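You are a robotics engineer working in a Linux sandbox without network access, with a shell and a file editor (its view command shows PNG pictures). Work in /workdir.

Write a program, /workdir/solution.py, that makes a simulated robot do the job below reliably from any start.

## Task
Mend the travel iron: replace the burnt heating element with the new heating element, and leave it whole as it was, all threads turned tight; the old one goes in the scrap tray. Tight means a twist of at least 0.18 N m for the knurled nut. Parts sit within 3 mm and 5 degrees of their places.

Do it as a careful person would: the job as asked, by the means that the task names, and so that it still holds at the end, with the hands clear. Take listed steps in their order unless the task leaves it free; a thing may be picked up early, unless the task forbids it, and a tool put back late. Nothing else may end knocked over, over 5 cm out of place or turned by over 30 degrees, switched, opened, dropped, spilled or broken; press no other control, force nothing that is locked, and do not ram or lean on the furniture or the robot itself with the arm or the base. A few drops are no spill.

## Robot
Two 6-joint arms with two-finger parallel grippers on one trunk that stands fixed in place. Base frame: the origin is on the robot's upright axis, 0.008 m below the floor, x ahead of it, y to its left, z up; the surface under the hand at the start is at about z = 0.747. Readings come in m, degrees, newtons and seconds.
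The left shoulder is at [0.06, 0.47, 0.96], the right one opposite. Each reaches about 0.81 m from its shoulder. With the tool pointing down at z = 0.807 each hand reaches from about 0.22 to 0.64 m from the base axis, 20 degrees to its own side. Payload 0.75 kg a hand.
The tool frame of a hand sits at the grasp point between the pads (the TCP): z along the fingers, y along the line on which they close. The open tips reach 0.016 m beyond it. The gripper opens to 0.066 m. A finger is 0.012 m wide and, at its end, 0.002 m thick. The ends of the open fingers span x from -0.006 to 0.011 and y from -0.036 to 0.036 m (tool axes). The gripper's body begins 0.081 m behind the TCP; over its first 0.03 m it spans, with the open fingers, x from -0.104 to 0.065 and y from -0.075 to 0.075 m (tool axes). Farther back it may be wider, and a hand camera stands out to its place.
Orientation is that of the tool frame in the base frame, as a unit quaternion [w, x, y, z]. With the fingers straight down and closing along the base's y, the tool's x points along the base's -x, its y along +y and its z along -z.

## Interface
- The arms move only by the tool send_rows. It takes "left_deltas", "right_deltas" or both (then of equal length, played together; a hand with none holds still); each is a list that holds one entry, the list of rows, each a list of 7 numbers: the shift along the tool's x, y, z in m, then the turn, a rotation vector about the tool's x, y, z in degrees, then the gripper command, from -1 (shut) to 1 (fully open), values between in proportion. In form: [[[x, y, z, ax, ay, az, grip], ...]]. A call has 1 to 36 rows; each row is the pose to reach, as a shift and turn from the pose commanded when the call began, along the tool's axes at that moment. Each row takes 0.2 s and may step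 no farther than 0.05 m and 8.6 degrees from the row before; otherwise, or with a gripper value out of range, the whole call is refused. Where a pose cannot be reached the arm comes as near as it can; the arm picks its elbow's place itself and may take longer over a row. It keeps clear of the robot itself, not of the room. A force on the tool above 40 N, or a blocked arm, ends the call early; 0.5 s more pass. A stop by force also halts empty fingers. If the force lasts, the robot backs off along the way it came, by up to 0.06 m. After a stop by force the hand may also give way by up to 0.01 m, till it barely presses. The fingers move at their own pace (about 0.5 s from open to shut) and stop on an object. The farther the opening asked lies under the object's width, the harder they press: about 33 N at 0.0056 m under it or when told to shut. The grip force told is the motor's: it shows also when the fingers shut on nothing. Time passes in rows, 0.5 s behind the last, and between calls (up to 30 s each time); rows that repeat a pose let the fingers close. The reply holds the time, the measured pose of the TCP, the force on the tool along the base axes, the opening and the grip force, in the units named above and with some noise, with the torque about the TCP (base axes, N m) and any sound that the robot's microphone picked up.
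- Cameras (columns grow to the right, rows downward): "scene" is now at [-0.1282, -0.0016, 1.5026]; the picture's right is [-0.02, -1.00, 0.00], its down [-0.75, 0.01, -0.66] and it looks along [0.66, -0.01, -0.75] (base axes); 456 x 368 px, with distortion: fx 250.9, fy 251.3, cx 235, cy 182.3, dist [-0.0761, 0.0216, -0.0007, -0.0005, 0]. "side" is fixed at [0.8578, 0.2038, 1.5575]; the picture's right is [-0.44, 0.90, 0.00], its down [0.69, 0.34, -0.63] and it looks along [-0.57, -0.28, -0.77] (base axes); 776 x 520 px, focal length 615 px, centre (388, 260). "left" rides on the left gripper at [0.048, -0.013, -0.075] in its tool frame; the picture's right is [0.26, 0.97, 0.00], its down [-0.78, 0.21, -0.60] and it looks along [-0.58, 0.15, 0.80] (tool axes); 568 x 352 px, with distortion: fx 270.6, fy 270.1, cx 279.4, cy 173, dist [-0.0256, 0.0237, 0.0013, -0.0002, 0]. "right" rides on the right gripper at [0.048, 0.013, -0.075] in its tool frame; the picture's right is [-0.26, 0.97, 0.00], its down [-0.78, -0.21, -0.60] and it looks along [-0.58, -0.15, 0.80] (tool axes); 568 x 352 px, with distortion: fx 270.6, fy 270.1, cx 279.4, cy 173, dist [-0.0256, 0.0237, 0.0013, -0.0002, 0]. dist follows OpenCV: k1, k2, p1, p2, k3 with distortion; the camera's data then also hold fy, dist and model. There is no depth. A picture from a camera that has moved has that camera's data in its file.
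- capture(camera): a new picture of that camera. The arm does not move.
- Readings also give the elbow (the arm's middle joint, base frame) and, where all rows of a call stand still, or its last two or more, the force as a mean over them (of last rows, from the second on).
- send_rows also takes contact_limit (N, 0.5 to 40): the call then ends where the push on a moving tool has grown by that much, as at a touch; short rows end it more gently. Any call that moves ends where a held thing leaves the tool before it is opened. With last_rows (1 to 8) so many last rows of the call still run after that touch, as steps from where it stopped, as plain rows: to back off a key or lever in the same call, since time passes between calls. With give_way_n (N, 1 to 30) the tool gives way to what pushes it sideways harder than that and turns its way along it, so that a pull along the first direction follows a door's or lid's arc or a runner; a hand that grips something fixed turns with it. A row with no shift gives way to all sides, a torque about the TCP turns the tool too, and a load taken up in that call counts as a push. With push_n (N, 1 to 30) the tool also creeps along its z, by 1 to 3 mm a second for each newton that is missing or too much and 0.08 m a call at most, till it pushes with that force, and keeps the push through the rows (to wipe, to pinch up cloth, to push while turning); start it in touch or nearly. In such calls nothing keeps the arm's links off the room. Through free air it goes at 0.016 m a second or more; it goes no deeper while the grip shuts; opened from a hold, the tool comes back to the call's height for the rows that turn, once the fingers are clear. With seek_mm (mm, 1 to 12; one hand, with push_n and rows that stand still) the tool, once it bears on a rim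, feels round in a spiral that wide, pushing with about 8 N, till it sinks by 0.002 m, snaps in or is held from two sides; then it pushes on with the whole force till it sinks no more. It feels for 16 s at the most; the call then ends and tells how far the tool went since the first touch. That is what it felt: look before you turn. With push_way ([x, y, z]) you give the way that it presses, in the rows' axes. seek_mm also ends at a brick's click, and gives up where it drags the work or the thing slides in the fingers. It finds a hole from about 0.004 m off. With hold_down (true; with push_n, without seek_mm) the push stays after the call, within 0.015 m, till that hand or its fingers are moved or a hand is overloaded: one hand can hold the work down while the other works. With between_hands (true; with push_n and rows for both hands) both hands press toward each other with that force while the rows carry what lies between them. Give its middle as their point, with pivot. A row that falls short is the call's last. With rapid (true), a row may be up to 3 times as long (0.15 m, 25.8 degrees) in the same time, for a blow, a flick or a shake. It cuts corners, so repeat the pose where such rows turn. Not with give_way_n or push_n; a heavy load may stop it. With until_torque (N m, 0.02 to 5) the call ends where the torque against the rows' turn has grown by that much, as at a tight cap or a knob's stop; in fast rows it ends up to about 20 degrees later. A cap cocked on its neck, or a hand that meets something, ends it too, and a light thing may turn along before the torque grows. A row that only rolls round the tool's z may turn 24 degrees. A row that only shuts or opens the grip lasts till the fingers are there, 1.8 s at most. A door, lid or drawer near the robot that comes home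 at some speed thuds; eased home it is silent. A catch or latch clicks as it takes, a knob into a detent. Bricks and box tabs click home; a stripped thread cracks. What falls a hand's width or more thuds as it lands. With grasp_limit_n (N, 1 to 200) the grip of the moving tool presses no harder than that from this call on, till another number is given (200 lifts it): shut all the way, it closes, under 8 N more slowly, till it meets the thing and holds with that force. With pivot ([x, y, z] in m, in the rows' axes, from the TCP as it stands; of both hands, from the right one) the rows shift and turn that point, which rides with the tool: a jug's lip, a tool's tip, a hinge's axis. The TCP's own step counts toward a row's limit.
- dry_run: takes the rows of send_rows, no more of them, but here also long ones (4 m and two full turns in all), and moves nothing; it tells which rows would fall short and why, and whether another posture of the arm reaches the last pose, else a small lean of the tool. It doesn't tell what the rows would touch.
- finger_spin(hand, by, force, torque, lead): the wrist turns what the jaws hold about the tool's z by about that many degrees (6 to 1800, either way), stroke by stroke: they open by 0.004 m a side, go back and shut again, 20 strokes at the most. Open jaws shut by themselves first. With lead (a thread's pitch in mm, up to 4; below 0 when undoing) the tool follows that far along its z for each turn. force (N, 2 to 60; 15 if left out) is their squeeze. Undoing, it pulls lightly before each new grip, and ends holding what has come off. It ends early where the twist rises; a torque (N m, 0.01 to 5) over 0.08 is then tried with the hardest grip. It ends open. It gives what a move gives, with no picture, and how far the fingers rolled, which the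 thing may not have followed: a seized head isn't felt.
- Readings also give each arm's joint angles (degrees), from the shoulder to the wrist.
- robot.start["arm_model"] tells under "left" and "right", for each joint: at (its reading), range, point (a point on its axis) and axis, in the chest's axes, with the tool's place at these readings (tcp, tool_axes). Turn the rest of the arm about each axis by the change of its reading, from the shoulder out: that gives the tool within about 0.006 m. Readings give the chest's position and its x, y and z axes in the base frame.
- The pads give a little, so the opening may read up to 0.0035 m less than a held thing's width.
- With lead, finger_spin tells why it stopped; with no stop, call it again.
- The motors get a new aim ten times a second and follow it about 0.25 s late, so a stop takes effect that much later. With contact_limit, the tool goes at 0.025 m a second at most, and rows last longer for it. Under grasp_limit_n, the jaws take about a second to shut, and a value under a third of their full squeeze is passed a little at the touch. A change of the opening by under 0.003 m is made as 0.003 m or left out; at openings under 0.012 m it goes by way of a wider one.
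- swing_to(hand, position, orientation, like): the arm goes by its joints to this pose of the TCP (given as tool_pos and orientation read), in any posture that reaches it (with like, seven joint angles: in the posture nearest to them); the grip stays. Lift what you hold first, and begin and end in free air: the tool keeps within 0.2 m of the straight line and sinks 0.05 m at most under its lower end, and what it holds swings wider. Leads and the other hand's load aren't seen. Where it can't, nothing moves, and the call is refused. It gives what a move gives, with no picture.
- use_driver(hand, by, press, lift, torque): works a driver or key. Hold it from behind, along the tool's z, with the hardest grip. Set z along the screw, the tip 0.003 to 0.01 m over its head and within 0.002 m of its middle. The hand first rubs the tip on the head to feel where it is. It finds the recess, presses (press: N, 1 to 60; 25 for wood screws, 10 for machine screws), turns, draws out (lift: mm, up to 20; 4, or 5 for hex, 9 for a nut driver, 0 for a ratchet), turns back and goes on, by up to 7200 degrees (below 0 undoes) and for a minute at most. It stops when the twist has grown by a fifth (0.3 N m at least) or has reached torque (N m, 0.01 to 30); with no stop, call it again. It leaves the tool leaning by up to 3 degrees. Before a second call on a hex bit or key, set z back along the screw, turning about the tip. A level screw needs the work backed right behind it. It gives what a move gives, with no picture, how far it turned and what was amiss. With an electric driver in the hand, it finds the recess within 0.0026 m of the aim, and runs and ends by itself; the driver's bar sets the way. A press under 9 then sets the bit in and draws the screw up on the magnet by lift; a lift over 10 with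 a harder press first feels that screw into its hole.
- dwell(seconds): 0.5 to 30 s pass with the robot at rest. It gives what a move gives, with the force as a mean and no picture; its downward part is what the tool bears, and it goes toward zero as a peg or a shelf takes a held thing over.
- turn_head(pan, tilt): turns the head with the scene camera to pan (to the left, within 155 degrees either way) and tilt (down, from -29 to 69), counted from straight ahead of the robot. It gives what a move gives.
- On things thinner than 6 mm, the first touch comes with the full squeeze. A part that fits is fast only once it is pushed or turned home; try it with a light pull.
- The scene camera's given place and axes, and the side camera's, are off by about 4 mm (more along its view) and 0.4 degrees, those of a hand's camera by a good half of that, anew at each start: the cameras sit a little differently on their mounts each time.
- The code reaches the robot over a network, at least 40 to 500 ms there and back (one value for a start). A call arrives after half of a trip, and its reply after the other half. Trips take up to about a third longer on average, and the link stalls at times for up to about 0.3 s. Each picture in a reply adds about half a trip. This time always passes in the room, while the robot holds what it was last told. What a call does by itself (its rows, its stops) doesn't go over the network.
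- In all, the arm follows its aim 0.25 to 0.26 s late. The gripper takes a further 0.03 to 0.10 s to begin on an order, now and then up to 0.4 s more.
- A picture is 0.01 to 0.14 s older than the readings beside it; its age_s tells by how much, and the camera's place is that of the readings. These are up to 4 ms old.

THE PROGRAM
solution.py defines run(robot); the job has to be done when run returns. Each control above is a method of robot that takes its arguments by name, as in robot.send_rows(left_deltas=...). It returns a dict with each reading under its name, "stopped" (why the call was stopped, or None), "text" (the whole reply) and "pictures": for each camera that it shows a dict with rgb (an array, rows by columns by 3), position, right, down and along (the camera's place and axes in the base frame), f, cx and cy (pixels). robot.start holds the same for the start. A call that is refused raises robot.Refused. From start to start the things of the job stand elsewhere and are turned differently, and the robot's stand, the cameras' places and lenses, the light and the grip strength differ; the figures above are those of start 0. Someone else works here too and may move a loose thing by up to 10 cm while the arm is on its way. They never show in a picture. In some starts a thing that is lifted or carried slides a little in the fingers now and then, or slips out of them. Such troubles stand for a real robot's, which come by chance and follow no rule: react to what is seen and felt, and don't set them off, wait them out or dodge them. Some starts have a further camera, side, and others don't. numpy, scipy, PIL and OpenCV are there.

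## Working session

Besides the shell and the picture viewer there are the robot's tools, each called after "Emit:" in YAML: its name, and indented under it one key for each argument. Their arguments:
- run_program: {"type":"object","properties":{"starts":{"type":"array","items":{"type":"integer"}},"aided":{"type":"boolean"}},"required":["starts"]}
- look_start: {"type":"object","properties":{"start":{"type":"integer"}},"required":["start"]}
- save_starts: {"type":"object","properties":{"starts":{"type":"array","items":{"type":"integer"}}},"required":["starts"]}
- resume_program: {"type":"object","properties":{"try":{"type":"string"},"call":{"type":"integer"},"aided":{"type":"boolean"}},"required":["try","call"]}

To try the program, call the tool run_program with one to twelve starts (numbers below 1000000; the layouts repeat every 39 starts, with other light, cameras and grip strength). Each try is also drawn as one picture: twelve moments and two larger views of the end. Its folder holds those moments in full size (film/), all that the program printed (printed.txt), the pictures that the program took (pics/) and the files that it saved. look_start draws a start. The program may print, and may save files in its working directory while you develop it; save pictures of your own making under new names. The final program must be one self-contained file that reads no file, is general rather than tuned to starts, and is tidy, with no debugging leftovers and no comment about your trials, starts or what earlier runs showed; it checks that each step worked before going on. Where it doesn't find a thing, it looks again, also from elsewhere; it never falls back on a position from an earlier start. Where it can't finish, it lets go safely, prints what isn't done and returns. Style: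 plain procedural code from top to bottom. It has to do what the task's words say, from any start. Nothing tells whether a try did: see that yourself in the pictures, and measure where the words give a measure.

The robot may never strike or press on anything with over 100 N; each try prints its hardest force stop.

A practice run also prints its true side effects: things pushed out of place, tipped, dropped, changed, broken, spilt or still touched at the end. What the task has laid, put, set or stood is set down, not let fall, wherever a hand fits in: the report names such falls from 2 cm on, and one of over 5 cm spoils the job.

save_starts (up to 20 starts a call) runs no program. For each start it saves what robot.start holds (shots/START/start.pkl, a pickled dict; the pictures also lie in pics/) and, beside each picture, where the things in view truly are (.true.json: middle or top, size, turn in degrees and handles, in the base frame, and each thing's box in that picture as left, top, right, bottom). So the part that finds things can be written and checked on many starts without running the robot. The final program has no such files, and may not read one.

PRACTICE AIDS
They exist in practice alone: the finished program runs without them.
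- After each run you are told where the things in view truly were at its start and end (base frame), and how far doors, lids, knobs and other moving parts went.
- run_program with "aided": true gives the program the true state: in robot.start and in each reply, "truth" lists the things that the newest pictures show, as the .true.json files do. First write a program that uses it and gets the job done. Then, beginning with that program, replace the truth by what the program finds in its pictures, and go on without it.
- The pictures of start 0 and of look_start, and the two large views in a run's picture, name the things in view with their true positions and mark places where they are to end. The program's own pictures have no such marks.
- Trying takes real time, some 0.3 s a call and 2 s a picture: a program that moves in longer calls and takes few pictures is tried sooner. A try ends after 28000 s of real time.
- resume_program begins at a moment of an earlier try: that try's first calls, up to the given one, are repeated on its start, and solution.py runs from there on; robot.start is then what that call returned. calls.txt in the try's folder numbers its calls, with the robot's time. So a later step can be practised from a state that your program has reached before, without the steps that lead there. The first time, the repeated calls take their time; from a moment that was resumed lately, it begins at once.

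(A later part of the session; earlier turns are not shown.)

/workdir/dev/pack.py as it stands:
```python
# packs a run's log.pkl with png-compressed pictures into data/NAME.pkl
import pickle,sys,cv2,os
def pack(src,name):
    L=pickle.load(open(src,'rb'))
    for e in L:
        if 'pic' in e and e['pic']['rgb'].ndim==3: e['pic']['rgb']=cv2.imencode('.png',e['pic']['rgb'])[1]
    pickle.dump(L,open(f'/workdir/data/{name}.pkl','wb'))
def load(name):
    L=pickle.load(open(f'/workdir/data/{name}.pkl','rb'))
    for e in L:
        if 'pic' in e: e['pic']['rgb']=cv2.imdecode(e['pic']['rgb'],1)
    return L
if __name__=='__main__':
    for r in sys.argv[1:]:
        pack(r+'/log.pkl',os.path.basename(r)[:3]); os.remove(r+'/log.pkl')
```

```bash
cd /workdir && cat src/i_finding.py src/j_job.py
```

```text
# ---------------------------------------------------------------- finding

def table_grid(step):
    return np.mgrid[0.15:0.8:step, -0.75:0.75:step].transpose(1, 2, 0)


def look_up(view, image, points, outside):
    """An image's values where these points show."""
    seen = apply(inverse(view.pose), points)
    pixels = to_pixels(view, seen)
    shown = in_picture(view, pixels, 0) & (seen[..., 2] > 0.03)
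    values = image[tuple(np.moveaxis(np.rint(pixels * shown[..., None]).astype(int), -1, 0)[::-1])]
    values[~shown] = outside
    return values


def on_table(cell, spots, height=0):
    return np.insert(spots, 2, cell.table + height, -1)


def materials(cell, view):
    """For each pixel, the chance of each material."""
    tints = tint(view.rgb)
    samples, table = look_up(view, tints, on_table(cell, table_grid(0.01)), 9).reshape(-1, 3), TABLE_TINT
    for width in (0.12, 0.08, 0.05, 0.04, 0.03, 0.03):
        weights = np.exp(-0.5 * length((samples - table) / [0.6, width, width]) ** 2)
        table = (weights @ samples + table) / (weights.sum() + 1)
    misses = ((tints[:, :, None] - table - TINTS) / TINT_SPREADS) ** 2
    chances = (1 + misses.sum(-1) / 6) ** -4.5 / TINT_SPREADS.prod(-1)
    return chances / chances.sum(-1, keepdims=True)


def plan_view(cell, names, pose):
    """Points on and around the parts as seen from high above, with the material at each."""
    corners = apply(pose @ scaled(cell.size), np.vstack([MODELS[name].points for name in names]))
    low, high = corners.min(0) - 0.012, corners.max(0) + 0.012
    rays = np.mgrid[low[0]:high[0]:17j, low[1]:high[1]:11j].reshape(2, -1).T * [1, -1] / 9
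    camera = shift(0, 0, cell.table + 9) @ turn("x", 180)
    depth, stuff = cast_rays(rays, parts_seen(cell, camera, dict.fromkeys(names, pose)))
    return apply(camera, np.c_[rays * depth[:, None], depth]), stuff


def likely_poses(cell, view, names, count):
    """Poses on the table at which the picture's colours suit the parts, the best first."""
    chances = materials(cell, view)
    chances[..., 0] = chances[..., :3].sum(-1)
    scored = []
    for face in FACES[names[0]]:
        pose = lying(cell, names[0], np.zeros(2), face)
        points, stuff = plan_view(cell, names, pose)
        weights = np.where(stuff > 0, 0.65 / np.sum(stuff > 0), 0.35 / np.sum(stuff == 0))
        own = cv2.dilate(chances[..., np.unique(stuff)[1:]].sum(-1), None)
        spots = table_grid(0.006).reshape(-1, 2)
        spots = spots[look_up(view, own, on_table(cell, spots, points[stuff > 0, 2].mean() - cell.table), 0) > 0.5]
        spots = np.insert(spots[::len(spots) // 3000 + 1], 2, 0, 1)
        index = np.arange(own.size).reshape(own.shape)
        for yaw in range(0, 360, 12):
            pixels = look_up(view, index, spots[:, None] + apply(turn("z", yaw), points), -1)
            scores = np.log(0.05 + (pixels >= 0) * chances.reshape(own.size, -1)[pixels, stuff]) @ weights
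            scored += [(scores[i], spots[i], turn("z", yaw) @ pose) for i in np.argsort(-scores)[:150]]
    chosen = []
    for score, spot, pose in sorted(scored, key=lambda entry: -entry[0]):
        if score > -2 and len(chosen) < count and all(
                length(spot - near) > 0.05 or length(gap(pose, other)[3:]) > 60 for near, other in chosen):
            chosen.append((spot, pose))
    return [shift(*spot) @ pose for spot, pose in chosen]


def recognise(cell, view, names):
    """The pose at which both the contours and the colours of the parts show in the view, or None."""
    chances, found, guesses = materials(cell, view), [], [cell.poses[name] for name in names[:1] if name in cell.poses]
    for guess, height in product(likely_poses(cell, view, names, 5), (0,) if "sole" in names else (0.005, 0.04)):
        to_camera = view.pose[:3, 3] - middle_of(cell, names[0], guess)
        guesses.append(shift(*to_camera * height / to_camera[2]) @ guess)
    for guess in guesses:
        poses = dict.fromkeys(names, guess)
        for spread in (1.5 * LOOSE, LOOSE):
            poses, share = fit(cell, view, poses, spread)
        points, stuff = plan_view(cell, names, poses[names[0]])
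        seen = apply(inverse(view.pose), points[stuff > 0])
        _, shown = cast_rays(seen[:, :2] / seen[:, 2:], parts_seen(cell, view.pose, poses))
        colour = look_up(view, chances, points[stuff > 0], 0)[np.arange(len(shown)), shown].mean()
        LOG('   candidate %.2f %.2f' % (share, colour), middle_of(cell, names[0], poses[names[0]]) * 1e3)
        if share > CONVINCING and colour > 0.27:
            found.append((share + colour / 2, poses[names[0]]))
    return max(found, key=lambda entry: entry[0], default=(0, None))[1]


def map_table(cell, view):
    """Note where the table is bare, and where something other than a tray or a known part stands on it."""
    spots = table_grid(0.015)
    chances = look_up(view, cv2.blur(materials(cell, view), (3, 3)), on_table(cell, spots), 0)
    _, patches = cv2.connectedComponents(np.uint8(chances[..., 0] > 0.5), connectivity=4)
    if not patches.any():
        raise Trouble("the table doesn't show")
    bare = patches == np.bincount(patches[patches > 0]).argmax()
    top = cv2.fillConvexPoly(np.zeros(bare.shape, np.uint8), cv2.convexHull(cv2.findNonZero(np.uint8(bare))), 1)
    seen = apply(inverse(view.pose), on_table(cell, spots)).reshape(-1, 3)
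    known = cast_rays(seen[:, :2] / seen[:, 2:], parts_seen(cell, view.pose, cell.poses))[1].reshape(bare.shape) > 0
    flat = chances[..., [STUFF.red, STUFF.cloth, STUFF.blue, STUFF.black]].sum(-1) > 0.5
    clutter = cv2.morphologyEx(top & ~bare & ~cv2.dilate(np.uint8(known | flat), None), cv2.MORPH_OPEN, None) > 0
    cell.bare, cell.taken, cell.clutter = spots[bare], cKDTree(spots[~bare]), on_table(cell, spots[clutter], 0.09)


def red_patches(cell, view):
    """The red patches on the table, the most tray-like first: pose, and how far the shape is from a tray's."""
    bare, patches = materials(cell, view)[..., 0], []
    red = cv2.morphologyEx(np.uint8(tint(view.rgb)[..., 1] > 0.55), cv2.MORPH_OPEN, None)
    for border in cv2.findContours(red, cv2.RETR_EXTERNAL, cv2.CHAIN_APPROX_NONE)[0]:
        rim = cv2.convexHull(np.float32(on_level(view, border, cell.table + 0.01)[:, :2] * 1000))
        middle, sides, angle = cv2.minAreaRect(rim)
        pose = shift(*np.array(middle) / 1000, cell.table + 0.005) @ turn("z", angle + 90 * (sides[0] < sides[1]))
        around = on_table(cell, (middle + 1.3 * (rim[:, 0] - middle)) / 1000)
        if min(sides) > 20 and look_up(view, bare, around, 0).mean() > 0.25:
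            misfit = abs(max(sides) / 200 - 1), abs(min(sides) / 120 - 1), 1 - cv2.contourArea(rim) / np.prod(sides)
            patches.append((pose, max(misfit)))
    return sorted(patches, key=lambda patch: patch[1])


def head_view(cell):
    for arm in cell.arms:
        go_home(cell, arm)
    cell.robot.turn_head(pan=0, tilt=52)
    return make_view(cell.robot.capture(camera="scene")["pictures"]["scene"])


def look_for(cell, words, last, glimpses, find):
    """Look with the hands till find gives a pose: at its last place, where the head glimpses it, then all over."""
    def spots():
        yield from last
        yield from glimpses(head_view(cell))
        yield from ((x, y) for y in (0.1, 0.3, 0.5, -0.1, -0.3, -0.5) for x in (0.3, 0.5))

    for spot, spin in zip(spots(), cycle((0, 90, -90))):
        point = on_table(cell, np.clip(spot[:2], (0.22, -0.7), (0.65, 0.7)), 0.02)
        arm = nearest_arm(cell, point)
        go_to(cell, arm, vantage(cell, arm, point, 0.33, spin))
        pose = find(hand_view(arm))
        if pose is not None:
            return pose
    raise Trouble(f"the {words} is nowhere to be seen")


def find_tray(cell):
    cell.tray = look_for(cell, "scrap tray", [] if cell.tray is None else [cell.tray[:3, 3]],
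                         lambda view: [pose[:3, 3] for pose, _ in red_patches(cell, view)[:2] * 2],
                         lambda view: next((pose for pose, misfit in red_patches(cell, view) if misfit < 0.17), None))


def search(cell, name):
    """Find a loose part, or the sole with all that is on it, wherever it has got to."""
    names, last = cell.stack if name == "sole" else [name], cell.poses.get(name)
    pose = look_for(cell, name, [] if last is None else [middle_of(cell, name)],
                    lambda view: [middle_of(cell, name, pose) for pose in likely_poses(cell, view, names, 5)],
                    lambda view: recognise(cell, view, names))
    if name == "sole":
        pose = lying(cell, name, middle_of(cell, name, pose), turn("z", yaw_of(pose)))
    if name == "handle" and pose[:3, 0] @ last[:3, 0] < 0:
        pose = pose @ shift(2 * MIDDLES[name][0] * cell.size, 0, 0) @ turn("z", 180)
    cell.poses.update(dict.fromkeys(names, pose))
    if name != "sole":
        look_at(cell, nearest_arm(cell, middle_of(cell, name)), name, 0)
    cell.lost.discard(name)


# ---------------------------------------------------------------- the job

def survey(cell, name):
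    search(cell, name)
    map_table(cell, head_view(cell))


STEPS = (
    ("finding the iron", search, "sole"),
    ("measuring the arms against the iron", calibrate, "sole"),
    ("finding the new element", survey, "new element"),
    ("pulling the handle off", take_off, "handle"),
    ("undoing the nut", take_off, "nut"),
    ("lifting the hood off", take_off, "hood"),
    ("putting the burnt element in the scrap tray", scrap, "burnt element"),
    ("fitting the new element", put_on, "new element"),
    ("fitting the hood", put_on, "hood"),
    ("starting the nut on its thread", put_on, "nut"),
    ("turning the nut tight", tighten, "nut"),
    ("pressing the handle home", put_on, "handle"),
)


def begin(robot):
    cell = Record(robot=robot, arms=[], poses={}, size=1.0, table=0.745, lost=set(), tray=None, clutter=np.zeros((0, 3)),
                  probes=0, stack=["sole", "burnt element", "hood", "nut", "handle"])
    for hand in HANDS:
        arm = Record(robot=robot, hand=hand, offsets=np.zeros(6), slack=0, grip=WIDEST, held=None, heard="", barred=[])
        note(arm, robot.start)
        halt_here(arm)
        arm.mount = arm.stated_mount = inverse(where(arm)) @ make_view(robot.start["pictures"][hand]).pose
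        cell.arms.append(arm)
    return cell


def on_pins(cell, name):
    own = inverse(cell.poses["sole"]) @ cell.poses[name]
    off = apply(own - np.eye(4), MIDDLES[name] * cell.size)
    return (length(off[:2]) < 0.005 and abs(off[2]) < (0.012 if name in ("nut", "handle") else 0.004)
            and tilt_of(own) < 10 and (name == "nut" or abs(yaw_of(own)) < 5))


def empty_hand(cell, arm):
    if arm.held and arm.opening > 0.008:
        park(cell, arm)
    elif arm.grip < WIDEST:
        cell.lost |= {arm.held} - {None}
        let_go(cell, arm)


def recover(cell):
    """After trouble, empty the hands and find what has been lost."""
    for arm in cell.arms:
        empty_hand(cell, arm)
    for name in [name for name in MODELS if name in cell.lost]:
        search(cell, name)
        if name not in cell.stack and on_pins(cell, name):
            cell.stack.append(name)
            cell.poses[name] = cell.poses["sole"]


def persist(cell, words, step, name):
    """Try a step till it works. Tells whether it did."""
    for _ in range(7):
        try:
            recover(cell)
            step(cell, name)
            return True
        except (Trouble, cell.robot.Refused) as trouble:
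            print(f"While {words}: {trouble}")
    return False


def run(robot):
    cell = begin(robot)
    for number, step in enumerate(STEPS):
        if not persist(cell, *step):
            print("Not done:", "; ".join(words for words, _, _ in STEPS[number:]))
            break
    else:
        print("The iron is mended.")
    for arm in cell.arms:
        with suppress(Trouble, robot.Refused):
            empty_hand(cell, arm)
        with suppress(Trouble, robot.Refused):
            go_home(cell, arm)
```

```bash
cd /workdir && cat src/a_geometry.py src/c_models.py src/d_vision.py
```

```text
"""Mend the travel iron: swap its burnt heating element for the new one.

The iron is a stack on the three pins of its sole plate: element, hood, knurled
nut, handle. The arms' readings are too rough for these fits, so every part is
located by laying the contours of a model over the hand cameras' pictures.

Poses are 4 x 4 matrices in metres; angles are in degrees.
"""
from contextlib import suppress
from itertools import cycle, islice, product
from types import SimpleNamespace as Record

import cv2
import numpy as np
from scipy.optimize import least_squares
from scipy.spatial import cKDTree
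from scipy.spatial.transform import Rotation

UP = np.array([0.0, 0.0, 1.0])
HANDS = ("left", "right")


class Trouble(Exception):
    """A step could not be done."""


# ---------------------------------------------------------------- poses

def shift(x, y, z):
    pose = np.eye(4)
    pose[:3, 3] = x, y, z
    return pose


def turn(axis, angle):
    """A turn about the x, y or z axis."""
    i, j = {"x": (1, 2), "y": (2, 0), "z": (0, 1)}[axis]
    c, s = np.cos(np.radians(angle)), np.sin(np.radians(angle))
    pose = np.eye(4)
    pose[i, i], pose[i, j], pose[j, i], pose[j, j] = c, -s, s, c
    return pose


def to_pose(step):
    """The pose given by a shift and a rotation vector."""
    pose = shift(*step[:3])
    pose[:3, :3] = cv2.Rodrigues(np.radians(np.asarray(step[3:6], float)))[0]
    return pose


def to_step(pose):
    return np.r_[pose[:3, 3], Rotation.from_matrix(pose[:3, :3]).as_rotvec(degrees=True)]


def inverse(pose):
    return np.linalg.inv(pose)


def scaled(size):
    return np.diag([size, size, size, 1.0])


def apply(pose, points):
    return np.asarray(points) @ pose[:3, :3].T + pose[:3, 3]


def length(vectors):
    return np.linalg.norm(vectors, axis=-1)


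def wrap(angle):
    return (angle + 180) % 360 - 180


def bearing(vector):
    return np.degrees(np.arctan2(vector[1], vector[0]))


def yaw_of(pose):
    return bearing(pose[:2, 0])


def tilt_of(pose):
    return np.degrees(np.arccos(np.clip(pose[2, 2], -1, 1)))


def raised(pose, height):
    return shift(0, 0, height) @ pose


def gap(pose, goal):
    """Shift and turn from pose to goal, along the base axes."""
    return np.r_[goal[:3, 3] - pose[:3, 3], to_step(goal @ inverse(pose))[3:]]


def nudged(pose, step):
    """The pose after a shift, and a turn about its own origin, along the base axes."""
    return shift(*pose[:3, 3]) @ to_pose(step) @ shift(*-pose[:3, 3]) @ pose


# Tint of each material against the table (see tint): mean and spread. Things lie on the first three.
COLOURS = {
    "table": ((0, 0, 0), (0.35, 0.04, 0.06)),
    "red": ((-0.35, 1.1, -0.06), (0.3, 0.14, 0.18)),
    "blue": ((-0.2, -0.32, 0.52), (0.35, 0.09, 0.1)),
    "teal": ((0.15, -0.28, 0.04), (0.4, 0.09, 0.07)),
    "steel": ((0.3, 0.15, 0.07), (0.4, 0.05, 0.08)),
    "brass": ((-0.3, 0.4, -0.95), (0.4, 0.13, 0.3)),
    "cream": ((0.45, 0.16, -0.02), (0.33, 0.04, 0.08)),
    "copper": ((0.1, 0.55, -0.28), (0.5, 0.19, 0.17)),
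    "cloth": ((-0.45, 0.78, -0.45), (0.4, 0.14, 0.18)),
    "soot": ((-0.8, 0.28, 0.1), (0.3, 0.12, 0.12)),
    "black": ((-1.5, 0.14, 0.05), (0.4, 0.15, 0.15)),
    "hole": ((-0.6, 0.1, 0.1), (0.4, 0.4, 0.4)),
    "bore": ((-1.6, 0.35, -0.7), (0.4, 0.4, 0.6)),
}
TINTS, TINT_SPREADS = (np.array(column) for column in zip(*COLOURS.values()))
STUFF = Record(**{name: number for number, name in enumerate(COLOURS)})
TABLE_TINT = np.array([4.7, -0.11, -0.13])
REAR_PIN, FRONT_PIN = -43.4, 52.5


def iron_outline(heel, nose, half, z):
    return outline(heel, nose, half, z, heel + 0.228 * (nose - heel), 2.73, 0.129, 3.2, 6.3)


def holes(z, outer, middle):
    return [("hole", lathe(x, 0, [(r, z), (r, z + 0.05)], 14))
            for x, r in ((REAR_PIN, outer), (0, middle), (FRONT_PIN, outer))]


def element_model(metal, ceramic):
    plate = [outline(-57.8, 81.9, 29.5, z, -28.5, 2.57, 0.089, 3.5, 2.6) for z in (12.1, 15.6)]
    rim = tube(outline(-47.6, 72.2, 24.2, 19.4, -21.4, 2.4, 0.063, 5, 0)[1:-1], 4.1)
    blocks = [(ceramic, [rounded_box(-57.3, -46.6, y - 6.4, y + 6.4, 0.5, z, 2) for z in (15.6, 24.4)], 1)
              for y in (-19.1, 19.1)]
    contacts = [("brass", lathe(-51.9, y, [(2.1, 24.4), (2.1, 25.5)], 10)) for y in (-19.1, 19.1)]
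    return mesh((metal, plate), (metal, rim), *blocks, *contacts, *holes(15.6, 4.6, 3.8))


def finger_model(side):
    wedge = np.array([[(28.4, 7.3, -65.6), (28.4, 28.5, -65.6), (-28.1, 28.5, -65.6), (-28.1, 7.3, -65.6)],
                      [(9.4, 0.1, 16), (9.4, 2.1, 16), (-0.4, 2.1, 16), (-0.4, 0.1, 16)]])
    hub = lathe(-44, 0, [(20, 9), (20, 45)], 12)[..., [1, 2, 0]]
    return mesh(*[("black", (rings * [1, side, 1])[:, ::side]) for rings in (wedge, hub)])


# All parts share one frame, in which they sit assembled: origin under the stud, x to the nose, z up.
MODELS = {
    "sole": mesh(("steel", [iron_outline(-72.8, 106.8, 44.8, 0), iron_outline(-73, 107, 45, 10.5),
                            iron_outline(-71.5, 105.5, 43.5, 12)], 1),
                 ("steel", lathe(0, 0, [(3.05, 11), (3.05, 55.5), (2, 57)], 12), 2),
                 *[("steel", lathe(x, 0, [(4.1, 11), (4.1, 54.1), (2.3, 55.9)], 12), 2)
                   for x in (REAR_PIN, FRONT_PIN)]),
    "burnt element": element_model("soot", "soot"),
    "new element": element_model("copper", "cream"),
    "hood": mesh(("teal", [iron_outline(-71.5, 105.5, 43.5, 12.1), iron_outline(-70.6, 102.5, 41.6, 28.1),
                           iron_outline(-69.7, 96.1, 40.6, 30)]),
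                 ("steel", [rounded_box(-60.6 + c, 69.8 - c, c - 16, 16 - c, 14.2 - c, z, 6)
                            for c, z in ((0, 40.1), (0, 40.8), (0.9, 41.7))]),
                 ("black", [rounded_box(-67.2, -62.6, -19.7, 19.7, 1, z, 2) for z in (30, 45.7)]),
                 *holes(41.7, 4.7, 4.1)),
    "nut": mesh(("brass", lathe(0, 0, [(12.3, 42), (12.8, 42.5), (12.8, 54.5), (12.3, 55)], 28), 3),
                ("bore", lathe(0, 0, [(3.8, 55), (3.8, 55.05)], 14))),
    "handle": mesh(("cream", lathe(0, 94.35, [(6.9, -64.7), (11.25, -60.4), (12.65, -20), (12.65, 20),
                                              (11.25, 60.4), (6.9, 64.7)], 28)[..., [2, 0, 1]] + [4.5, 0, 0]),
                   *[("cream", lathe(x, 0, [(11.6, 42.4), (11.6, 57.7), (11, 58.7), (9.5, 88)]))
                     for x in (REAR_PIN, FRONT_PIN)]),
}
MIDDLES = {name: (model.points.min(0) + model.points.max(0)) / 2 for name, model in MODELS.items()}
# The ways in which a part can lie on the table.
FACES = {name: [np.eye(4)] for name in MODELS}
FACES["handle"] += [turn("x", 91), turn("x", -91)]
FINGERS = {side: finger_model(side) for side in (1, -1)}


# ---------------------------------------------------------------- pictures

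def make_view(picture):
    """A picture with its camera's pose (as read) and lens."""
    pose = shift(*picture["position"])
    axes = np.array([picture["right"], picture["down"], picture["along"]], float).T
    pose[:3, :3] = Rotation.from_matrix(axes).as_matrix()
    rgb = np.asarray(picture["rgb"], np.float32)
    lens = np.array([[picture["f"], 0, picture["cx"]], [0, picture.get("fy", picture["f"]), picture["cy"]], [0, 0, 1]])
    return Record(pose=pose, rgb=cv2.GaussianBlur(rgb, (0, 0), 0.6), lens=lens,
                  dist=np.array(picture.get("dist", np.zeros(5)), float))


def to_pixels(view, points):
    """Project points that are given in the camera's frame."""
    x, y = (points[..., i] / np.maximum(points[..., 2], 0.005) for i in (0, 1))
    k1, k2, p1, p2, k3 = view.dist
    rr = np.minimum(x * x + y * y, 3)
    gain = 1 + rr * (k1 + rr * (k2 + rr * k3))
    bent = np.stack([x * gain + 2 * p1 * x * y + p2 * (rr + 2 * x * x),
                     y * gain + p1 * (rr + 2 * y * y) + 2 * p2 * x * y], -1)
    return bent * view.lens.diagonal()[:2] + view.lens[:2, 2] - 0.5


def on_level(view, pixels, height):
    """Where the rays through these pixels meet a level plane."""
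    flat = cv2.undistortPoints(np.array(pixels, float).reshape(-1, 1, 2) + 0.5, view.lens, view.dist)[:, 0]
    rays = np.c_[flat, np.ones(len(flat))] @ view.pose[:3, :3].T
    return view.pose[:3, 3] + rays * ((height - view.pose[2, 3]) / np.minimum(rays[:, 2:], -1e-3))


def in_picture(view, pixels, margin=3):
    return ((pixels > margin) & (pixels < np.array(view.rgb.shape[1::-1]) - 1 - margin)).all(-1)


def tint(rgb):
    """Log brightness, redness and blueness: their differences don't depend on the light's colour."""
    r, g, b = np.moveaxis(np.log(rgb + 8), -1, 0)
    return np.stack([(r + g + b) / 3, r - g, b - g], -1)


def cast_rays(rays, bodies):
    """Depth and material along each ray (x/z, y/z). Bodies are (model, pose in the camera's frame)."""
    corners = np.vstack([apply(pose, model.points)[model.faces] for model, pose in bodies])
    stuff = np.concatenate([model.stuff for model, _ in bodies])
    flat = corners[..., :2] / np.maximum(corners[..., 2:], 0.003)
    a, b = flat[:, 1] - flat[:, 0], flat[:, 2] - flat[:, 0]
    area = a[:, 0] * b[:, 1] - a[:, 1] * b[:, 0]
    front = np.flatnonzero((area < -1e-12) & (corners[..., 2] > 0.003).all(1))
    low, high = flat[front].min(1).astype(np.float32).T, flat[front].max(1).astype(np.float32).T
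    x, y = rays.astype(np.float32).T[..., None]
    ray, face = np.nonzero((x >= low[0]) & (x <= high[0]) & (y >= low[1]) & (y <= high[1]))
    face = front[face]
    d = rays[ray] - flat[face, 0]
    u = (d[:, 0] * b[face, 1] - d[:, 1] * b[face, 0]) / area[face]
    v = (a[face, 0] * d[:, 1] - a[face, 1] * d[:, 0]) / area[face]
    shares = np.c_[1 - u - v, u, v]
    nearness = (shares / corners[face, :, 2]).sum(1)
    order = np.argsort(nearness)
    order = order[shares[order].min(1) >= 0]
    depth, seen = np.full(len(rays), 9.0), np.zeros(len(rays), int)
    depth[ray[order]], seen[ray[order]] = 1 / nearness[order], stuff[face[order]]
    return depth, seen


def contours(view, bodies):
    """Sample the visible contours of the bodies."""
    clouds = [apply(pose, model.points) for model, pose in bodies]
    starts = np.cumsum([0] + [len(c) for c in clouds])
    points, ends = np.vstack(clouds), []
    for (model, pose), start in zip(bodies, starts):
        sight = inverse(pose)[:3, 3] - model.points[model.edges].mean(1)
        facing = np.einsum("esk,ek->es", model.sides, sight) > 0
        ends.append(model.edges[(facing.sum(1) == 1) | (model.creased & facing.any(1))] + start)
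    ends = np.vstack(ends)
    ends = ends[(points[ends, 2] > 0.01).all(1)]
    span = length(np.diff(to_pixels(view, points[ends]), axis=1)[:, 0]).clip(1e-6, 600) / 5
    counts = np.ceil(span).astype(int)
    edge = np.repeat(np.arange(len(ends)), counts)
    share = ((np.arange(len(edge)) - (np.cumsum(counts) - counts)[edge] + 0.5) / counts[edge])[:, None]
    a, b = points[ends[edge, 0]], points[ends[edge, 1]]
    spot = a + share * (b - a)
    keep = np.flatnonzero(in_picture(view, to_pixels(view, spot)) & (span[edge] > 0.05))
    spot, onward = spot[keep], (spot + 0.01 * (b - a))[keep]
    pixel = to_pixels(view, spot)
    normal = (to_pixels(view, onward) - pixel)[:, ::-1] * [1, -1]
    normal /= length(normal)[:, None] + 1e-12
    rays = spot[:, :2] / spot[:, 2:]
    depth, seen = cast_rays(np.vstack([rays - 0.001 * normal, rays + 0.001 * normal]), bodies)
    shown = depth.reshape(2, -1).max(0) > spot[:, 2] - 0.0006
    keep = keep[shown]
    return Record(ends=ends[edge[keep]], share=share[keep], weight=(span / counts)[edge[keep]], pixel=pixel[shown],
                  normal=normal[shown], stuff=seen.reshape(2, -1).T[shown],
                  body=np.searchsorted(starts, ends[edge[keep], 0], "right") - 1)


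def find_edges(view, samples, reach):
    """Offsets of the picture's edges across each sample, and how well each fits the two materials."""
    steps = np.arange(-reach - 3, reach + 4)
    tangent = samples.normal[:, ::-1] * [1, -1]
    line = samples.pixel[:, None] + steps[:, None] * samples.normal[:, None]
    profile = np.mean([cv2.remap(view.rgb, (line + side * tangent[:, None]).astype(np.float32), None,
                                 cv2.INTER_LINEAR, borderMode=cv2.BORDER_REPLICATE) for side in (-1.2, 0, 1.2)], 0)
    change = profile[:, 2:] - profile[:, :-2]
    slope = length(change - 0.6 * change.mean(-1, keepdims=True))
    before, here, after = slope[:, 1:-3], slope[:, 2:-2], slope[:, 3:-1]
    peak = (here > before) & (here >= after)
    offset = steps[3:-3] + np.where(peak, 0.5 * (before - after) / np.minimum(before - 2 * here + after, -1e-6), 0)
    tints = tint(profile)
    ground = length((tints[:, :, None] - TABLE_TINT - TINTS[:3])[..., 1:]).argmin(-1)
    glare = (tints[..., 0] > 5) & (tints[..., 2] > -0.6)
    sides = samples.stuff.T[..., None]
    stuff = np.where(glare & (sides == STUFF.brass), STUFF.cream, np.where(sides == STUFF.table, ground, sides))
    near, far = stuff[0, :, 1:-5], stuff[1, :, 5:-1]
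    expected, variance = TINTS[far] - TINTS[near], TINT_SPREADS[far] ** 2 + TINT_SPREADS[near] ** 2
    distinct = np.sqrt((expected ** 2 / variance).sum(-1))
    agreement = ((tints[:, 5:-1] - tints[:, 1:-5]) * expected / variance).sum(-1) / (distinct + 1e-6)
    likeness = 1 / (1 + np.exp(np.clip(-4 * np.minimum(distinct, 1.5) * (agreement - 0.15 * distinct), -30, 30)))
    contrast = here / (0.035 * profile[:, 3:-3].mean(-1) + 2.5)
    return offset, peak * likeness * contrast ** 2 / (1 + contrast ** 2)


def sample_pixels(view, bodies, samples):
    points = np.vstack([apply(pose, model.points) for model, pose in bodies])
    a, b = points[samples.ends[:, 0]], points[samples.ends[:, 1]]
    return to_pixels(view, a + samples.share * (b - a))


def align(views, arrange):
    """Fit six unknowns, counted in their own standard deviations, to the edges in the views.

    arrange gives the bodies for any values of them. Gives the values and, for
    each view, the contour samples with how well each one lies on an edge.
    """
    x = np.zeros(6)
    for blur in (10, 6, 4, 2, 1.5, 1):
        bodies, varied = arrange(x), [arrange(x + nudge) for nudge in 0.01 * np.eye(6)]
        found = [contours(view, bodies) for view in views]
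        for view, s in zip(views, found):
            s.offset, s.fit = find_edges(view, s, int(3 * blur + 2)) if len(s.pixel) else np.zeros((2, 0, 1))
            s.slope = np.stack([((sample_pixels(view, v, s) - s.pixel) * s.normal).sum(1) * 100 for v in varied], 1)
        step = np.zeros(6)
        for width in np.linspace(blur, 0.7 * blur, 6):
            information, pull = np.eye(6), -x
            for s in found:
                near = s.fit * np.exp(-0.5 * ((s.offset - (s.slope @ step)[:, None]) / width) ** 2)
                s.support = near.sum(1) / (near.sum(1) + 0.15)
                trust = s.weight * s.support / (1 + width ** 2)
                information += s.slope.T @ (s.slope * trust[:, None])
                pull = pull + s.slope.T @ (trust * (near * s.offset).sum(1) / (near.sum(1) + 1e-9))
            step = np.linalg.solve(information, pull)
        x = x + step
    return x, found
```

```bash
cd /workdir && cat dev/trace.py dev/tr.sh dev/sum.sh dev/ed.py; ls; ls dev; ls tries 2>/dev/null | tail -20
```

```text
import pickle as _pk, time as _tm
np.set_printoptions(precision=1,suppress=True,linewidth=200)
_T=dict(pics=[],n=0,last=None,truth=None,f=open('trace.txt','w'))
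def LOG(*a): print(_T['n'],*a,file=_T['f'],flush=True)
def LOGP(*a): pass
MM=np.array([1e3,1e3,1e3,1,1,1])
def TRUE(*names):
    for t in _T['truth'] or []:
        if any(n.split()[0] in t['name'] for n in names): LOG('  true',t['name'][-14:],t['centre'],t['yaw'],t['tilt'],t['foot_top_z'])
class _Robot:
    def __init__(s,r): s.r=r; s.start=r.start; s.Refused=r.Refused
    def __getattr__(s,n):
        def f(**kw):
            
            try: r=getattr(s.r,n)(**kw)
            except s.Refused as e: LOG('REFUSED',n,e); raise
            _T['n']+=1; _T['truth']=r.get('truth')
            if n=='capture':
                p=dict(r['pictures'][kw['camera']]); p['rgb']=cv2.imencode('.png',p['rgb'])[1]
                _T['pics'].append(dict(pic=p,cam=kw['camera'],n=_T['n'],truth=r.get('truth'),fits=[]))
            elif n not in('dry_run','turn_head'):
                h=kw.get('hand') or ('left' if 'left_deltas' in kw else 'right')
                LOG('   .',n[:5],h[0],'t%.0f'%r['t'],np.array(r[h+'_tool_pos'])*1e3,'q5',r[h+'_joint angles'][6],'F',r[h+'_force'],'Mz',r[h+'_moment'][2],'op%.1f'%(r[h+'_opening']*1e3),r[h+'_finger_force'],'STOP '+r['stopped'] if r['stopped'] else '','HEARD '+r['heard'] if r.get('heard') else '')
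            return r
        return f
def _wrap():
    G=globals()
    def deco(n,after):
        o=G[n]
        def f(*a,**k):
            r=o(*a,**k); after(r,*a,**k); return r
        G[n]=f
    def a_fit(r,cell,view,poses,spread,pivot=None):
        n=list(poses)[0]; m=shift(*MIDDLES[n]*cell.size)
        if not _T.get('quiet'): LOG(' fit',len(_T['pics'])-1,'+'.join(poses),'%.2f'%r[1],gap(poses[n]@m,r[0][n]@m)*MM,'tilt%.1f'%tilt_of(r[0][n]),*['ERR %s %.0f t%d'%((apply(r[0][n],MIDDLES[n]*cell.size)-t['centre'])*1e3,wrap(yaw_of(r[0][n])-t['yaw']),t['tilt']) for t in _T['truth'] or [] if n.split()[0] in t['name']])
        _T['pics'][-1]['fits'].append(dict(guess=dict(poses),poses=r[0],score=r[1],size=cell.size,camera=view.pose,spread=spread,quiet=_T.get('quiet'),blinds=[([k for k,v in {**MODELS,**FINGERS}.items() if v is m][0],p) for m,p in view.blinds]))
    deco('fit',a_fit)
    rec=G['recognise']
    def recognise(*a):
        _T['quiet']=True
        try: return rec(*a)
        finally: _T['quiet']=False
    G['recognise']=recognise
    deco('home_in',lambda r,arm,pose,within:LOG(' home_in miss',gap(where(arm),pose)*MM,'trim',r*MM,'q',arm.joints))
    deco('fit_offsets',lambda r,cell,s:LOG(' calib size %.4f table %.4f'%(cell.size,cell.table),*[a.offsets for a in cell.arms]))
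    def step(n):
        o=G[n]
        def f(*a,**k):
            LOG(n,*[x if isinstance(x,str) else getattr(x,'hand','') for x in a])
            return o(*a,**k)
        G[n]=f
    for n in 'find_tray search take_hold lift set_down park pull_handle undo_nut recover insert'.split():
        if n in G: step(n)
    _T['states']={}
    def top(i,o):
        def f(cell,name):
            st=Record(**{k:v for k,v in vars(cell).items() if k!='robot'}); st.arms=[Record(**{k:v for k,v in vars(a).items() if k!='robot'}) for a in cell.arms]
            _T['states'][_T['n']]=_pk.dumps((i,st)); _pk.dump(_T['states'],open('states.pkl','wb'))
            LOG('STEP',i,o.__name__,name)
            try: return o(cell,name)
            except Trouble as e: LOG('TROUBLE',e); raise
        return f
    G['STEPS']=[(w,top(i,o),n) for i,(w,o,n) in enumerate(G['STEPS'])]
    if '_RESUME' in G:
        import zlib,base64
        i,st=_pk.loads(zlib.decompress(base64.b64decode(_RESUME[1]))); G['STEPS']=G['STEPS'][i:_RESUME[2]]; _T['n']=_RESUME[0]
        def begin(robot):
            st.robot=robot
            for a in st.arms: a.robot=robot; a.barred=getattr(a,'barred',[])
            return st
        G['begin']=begin
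    o=G['run']
    def run(robot):
        t=_tm.time(); c=_tm.process_time()
        try: o(_Robot(robot))
        finally:
            LOG('END wall %.0f cpu %.0f pics %d'%(_tm.time()-t,_tm.process_time()-c,len(_T['pics']))); _pk.dump(_T['pics'],open('log.pkl','wb'))
    G['run']=run
_wrap()
#!/bin/bash
# tr.sh run from to [all]
awk -v a=$2 -v b=$3 '$1>=a && $1<=b' /workdir/runs/$1/trace.txt | if [ -z "$4" ]; then grep -v '^[0-9]*    \. .*[0-9]  $'; else cat; fi | sed 's/burnt element/bur/g; s/new element/new/g; s/  */ /g; s/ron sole plate/sole/; s/send_ //' | cut -c1-170
#!/bin/bash
for r in /workdir/runs/$1*; do echo "== $(basename $r) $(tail -1 $r/trace.txt | cut -c1-60)"; grep -h "TROUBLE\|REFUSED" $r/trace.txt | cut -c1-130 | head -${2:-6}; grep -h " entered " $r/trace.txt | sed 's/ element//' | awk '{printf "%s%s ", $3,$4}'; echo; done
def sub(f,a,b):
    import glob
    p=glob.glob('/workdir/src/'+f+'*')[0]; s=open(p).read(); assert s.count(a)==1,(f,a,s.count(a)); open(p,'w').write(s.replace(a,b))
def fn(f,name,text):
    """replace a whole top-level function"""
    import glob,re
    p=glob.glob('/workdir/src/'+f+'*')[0]; s=open(p).read(); m=re.search(r'^def %s\(.*?(?=^\S|\Z)'%name,s,re.S|re.M); assert m,name
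    open(p,'w').write(s[:m.start()]+(text.strip('\n')+'\n\n\n' if text.strip() else '')+s[m.end():])
data
dev
old
pics
runs
shots
solution.py
src
start0
a_home.py
aided.py
base0.py
build.py
bundle.py
collect.py
colours.py
ed.py
fit1.py
grips.py
lib.py
mkviews.py
mont.py
mshow.py
nutcol.py
offline.py
pack.py
shape.py
show.py
sum.sh
t_hold.py
t_loose.py
t_map.py
t_nut.py
t_nuth.py
t_plan.py
t_pull.py
t_rec.py
t_shape.py
t_spot.py
torq.py
tr.sh
trace.py
x_home.py
x_undo.py
```

```bash
cd /workdir; ls runs | tail -20; cat dev/grips.py; cat dev/lib.py | head -50
```

```text
028_start1
028_start10
028_start6
028_start9
029_start1
029_start11
029_start2
029_start3
029_start4
029_start5
029_start7
029_start8
030_start11
030_start12
030_start13
030_start14
030_start15
030_start16
030_start18
030_start7
import glob,re,sys
for r in sorted(sum((glob.glob('/workdir/runs/'+p+'*') for p in sys.argv[2:]),[])):
    L=open(r+'/trace.txt').read().splitlines(); k=1
    for i,l in enumerate(L):
        m=re.search(r'calib size (\S+) table (\S+)',l)
        if m: k=float(m[1])
        if 'take_hold' in l and sys.argv[1] in l:
            fit=None; out=None
            for j in range(i+1,min(i+45,len(L))):
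                if 'TROUBLE' in L[j]: break
                if ' fit ' in L[j]: fit=L[j]
                m=re.search(r'\[ *\S+ +\S+ +(\S+) *\] q5.*F (\[.*\]) Mz.*op(\S+) (\S+)',L[j])
                if m and float(m[4])>20:
                    b=re.search(r'F (\[.*\]) Mz',L[j-1]); n=[re.search(r'op(\S+)',x)[1] for x in L[j+1:j+12] if ' op' in x][:4]
                    a=[x for x in L[j+1:j+8] if ' fit ' in x][-1:]
                    print(r[14:].replace('start',''),l.split()[0],l.split()[2][0],l.split()[3][:3],'k%.2f'%k,re.sub(r' +',' ',fit[fit.find('tilt'):]),'Fz',eval(b[1])[2],'w/k %.1f'%(float(m[3])/k),'%.1f'%(float(n[-1])/k) if n else '',re.sub(r' +',' ',a[0][a[0].find('['):a[0].find(']')+1]) if a else ''); break
import sys,glob,json,os,pickle,time
sys.path.insert(0,'/workdir/dev')
for f in sorted(glob.glob('/workdir/src/*.py')): exec(compile(open(f).read(),f,'exec'))
from pack import load
np.set_printoptions(precision=3,suppress=True,linewidth=200)
def loadlog(path):
    L=pickle.load(open(path,'rb'))
    for e in L:
        if 'pic' in e: e['pic']['rgb']=cv2.imdecode(e['pic']['rgb'],1)
    return L
def tool(r,h):
    T=shift(*r[h+'_tool_pos']); q=r[h+'_orientation']; T[:3,:3]=Rotation.from_quat([*q[1:],q[0]]).as_matrix(); return T
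def draw(view,s,k=1.0,crop=None,text=''):
    H,W=view.rgb.shape[:2]; x,y,w=crop or (W/2,H/2,W); ow,oh=int(568*k),int(352*k); z=ow/w
    im=cv2.warpAffine(np.clip(view.rgb[:,:,::-1],0,255).astype(np.uint8),np.array([[z,0,ow/2-z*x],[0,z,oh/2-z*y]]),(ow,oh),flags=cv2.INTER_CUBIC)
    if s is not None:
        sup=getattr(s,'support',np.ones(len(s.pixel)))
        for p,u in zip(s.pixel,sup):
            cv2.circle(im,tuple(np.round((z*(p-[x,y])+[ow/2,oh/2])*16).astype(int).tolist()),14,(0,255,255) if u>0.5 else(255,0,255),-1,cv2.LINE_AA,4)
    cv2.putText(im,text,(4,14),0,0.45,(255,255,255),1)
    return im
def grid(ims,n,f='/tmp/z.png'):
    ims=list(ims)
    while len(ims)%n: ims.append(ims[0]*0)
    cv2.imwrite(f,np.vstack([np.hstack(ims[i:i+n]) for i in range(0,len(ims),n)]))
NAMES={'travel iron sole plate':('sole',17,28.5,.18),'travel iron hood':('hood',17,29,.177),'knurled nut':('nut',0,48.5,.026),'travel iron handle':('handle',4.6,74.6,.128),'new heating element':('new element',11.85,18.75,.1397),'burnt heating element':('burnt element',11.85,18.75,.1397)}
def true_poses(truth,k=None):
    T={t['name']:t for t in truth}; out={}
    if k is None: so=T['travel iron sole plate']; k=(so['size'][0]+so['size'][1])/0.27
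    for n,t in T.items():
        if n in NAMES:
            a,x,z,_=NAMES[n]; out[a]=shift(*t['centre'])@turn('z',t['yaw'])@shift(-x*k/1000,0,-z*k/1000)
    return out,k
def all_views(pattern='02*',old=True):
    """yields tag, view (pose, blinds set), poses, size"""
    if old:
        cache={}
        for e in pickle.load(open('/workdir/data/views.pkl','rb')):
            if e['run'] not in cache: cache={e['run']:loadlog(e['run']+'/log.pkl')}
            v=make_view(cache[e['run']][e['i']]['pic']); v.blinds=fingers_seen(e['mount'],e['opening'])
            yield '%s:%d'%(e['run'][14:],e['i']),v,{n:v.pose@p for n,p in e['poses'].items()},e['k']
    for r in sorted(glob.glob('/workdir/runs/'+pattern)):
        for i,e in enumerate(loadlog(r+'/log.pkl')):
            fs=[f for f in e['fits'] if f['score']>0.5 and not f.get('quiet')]
            if fs:
                f=fs[-1]; yield '%s:%d'%(r[14:],i),view_of(e,f),f['poses'],f['size']
def view_of(e,f):
    v=make_view(e['pic']); v.pose=f['camera']; v.blinds=[({**MODELS,**FINGERS}[k],P) for k,P in f['blinds']]; return v
def centre_px(v,f):
    n=list(f['poses'])[-1]; return to_pixels(v,apply(inverse(f['camera'])@f['poses'][n],MIDDLES[n]*f['size']))
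```

```bash
cd /workdir && python3 - <<'E'
import pickle,glob,re
for r in sorted(glob.glob('runs/029*')+glob.glob('runs/030*')):
    L=pickle.load(open(r+'/log.pkl','rb'))
    t=[t for p in L for t in p['truth'] or [] if 'sole' in t['name']][0]
    c=[l for l in open(r+'/trace.txt') if 'calib size' in l][-1]
    print(r,t['size'],t['foot_top_z'],c.strip())
print(t)
E
```

```text
runs/029_start1 [0.193, 0.097, 0.061] [0.731, 0.792] 46  calib size 1.0668 table 0.7332 [ 1.2  0.  -0.1 -1.4 -1.9  1.8] [-0.3  0.2 -0.5 -0.2  1.1 -2.8]
runs/029_start11 [0.174, 0.087, 0.055] [0.73, 0.785] 46  calib size 0.9526 table 0.7327 [ 0.8 -0.1 -0.3 -0.  -1.5 -2.5] [-0.3 -0.2  0.2  0.6 -0.6 -2.1]
runs/029_start2 [0.177, 0.088, 0.056] [0.742, 0.798] 46  calib size 0.9680 table 0.7450 [-0.8 -0.1 -0.1  2.7  1.4  2. ] [ 0.3  0.1 -0.3 -0.5  1.5 -3. ]
runs/029_start3 [0.169, 0.085, 0.054] [0.748, 0.802] 46  calib size 0.9357 table 0.7493 [ 1.3  0.   0.1 -1.4 -1.6 -2.8] [-0.6 -0.2 -0.1  0.7  1.7 -2.3]
runs/029_start4 [0.179, 0.089, 0.057] [0.746, 0.803] 46  calib size 0.9926 table 0.7471 [ 0.5  0.1 -0.1 -2.1 -0.3 -1. ] [ 0.8  0.2 -0.4 -0.7 -0.8 -0.3]
runs/029_start5 [0.176, 0.088, 0.056] [0.739, 0.795] 47  calib size 0.9541 table 0.7471 [ 0.8 -0.4  0.2 -1.5 -0.4 -1. ] [-0.5 -0.3 -0.2  3.3 -0.7  2. ]
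runs/029_start7 [0.17, 0.085, 0.054] [0.734, 0.788] 46  calib size 0.9399 table 0.7343 [-0.7 -0.   0.1  1.4  0.9 -3.5] [ 0.8  0.2  0.  -1.3 -0.6  3.5]
runs/029_start8 [0.172, 0.086, 0.055] [0.735, 0.789] 48  calib size 0.9455 table 0.7372 [-2.8 -0.5  0.2  5.7  0.1  1. ] [-1.1 -0.1 -0.2  3.7 -1.1 -3.1]
runs/030_start11 [0.174, 0.087, 0.055] [0.73, 0.785] 46  calib size 0.9492 table 0.7328 [ 0.8 -0.1 -0.3  0.  -1.5 -2.5] [-0.4 -0.2  0.2  0.6 -0.7 -2.2]
runs/030_start12 [0.174, 0.087, 0.055] [0.74, 0.795] 46  calib size 0.9589 table 0.7429 [ 1.9  0.2  0.  -7.   3.3  5. ] [ 1.1 -0.1 -0.1 -0.8  0.3 -0.2]
runs/030_start13 [0.193, 0.096, 0.061] [0.744, 0.805] 46  calib size 1.0602 table 0.7473 [ 0.1 -0.3  0.2 -0.2 -1.7  1.4] [-0.2  0.  -0.3  1.7 -1.9  2.8]
runs/030_start14 [0.174, 0.087, 0.055] [0.747, 0.802] 46  calib size 0.9449 table 0.7543 [-0.6 -0.  -0.3  0.5  0.9 -0.8] [ 0.5 -0.1 -0.2 -0.2 -1.4  0.6]
runs/030_start15 [0.184, 0.092, 0.058] [0.732, 0.79] 45  calib size 0.9977 table 0.7411 [-2.5 -0.6 -0.2  4.7  2.5  0.6] [-0.1 -0.6  0.4  1.1 -1.1  2.9]
runs/030_start16 [0.179, 0.09, 0.057] [0.743, 0.799] 49  calib size 0.9763 table 0.7458 [-0.9 -0.4  0.6  2.7  1.1 -0.8] [ 0.7 -0.1 -0.2  0.7 -0.5 -1.6]
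runs/030_start18 [0.175, 0.088, 0.056] [0.733, 0.789] 46  calib size 0.9654 table 0.7370 [-1.1 -0.2 -0.3  1.8  0.9  1. ] [ 1.7  0.2 -0.5 -2.8 -1.8  1. ]
runs/030_start7 [0.17, 0.085, 0.054] [0.734, 0.788] 46  calib size 0.9380 table 0.7350 [-0.7 -0.1 -0.1  1.4  1.1 -3.5] [ 0.8  0.1  0.1 -1.3 -0.6  3.5]
{'name': 'travel iron sole plate', 'centre': [0.33, 0.107, 0.761], 'size': [0.17, 0.085, 0.054], 'yaw': -113.0, 'tilt': 0, 'foot_top_z': [0.734, 0.788]}
```

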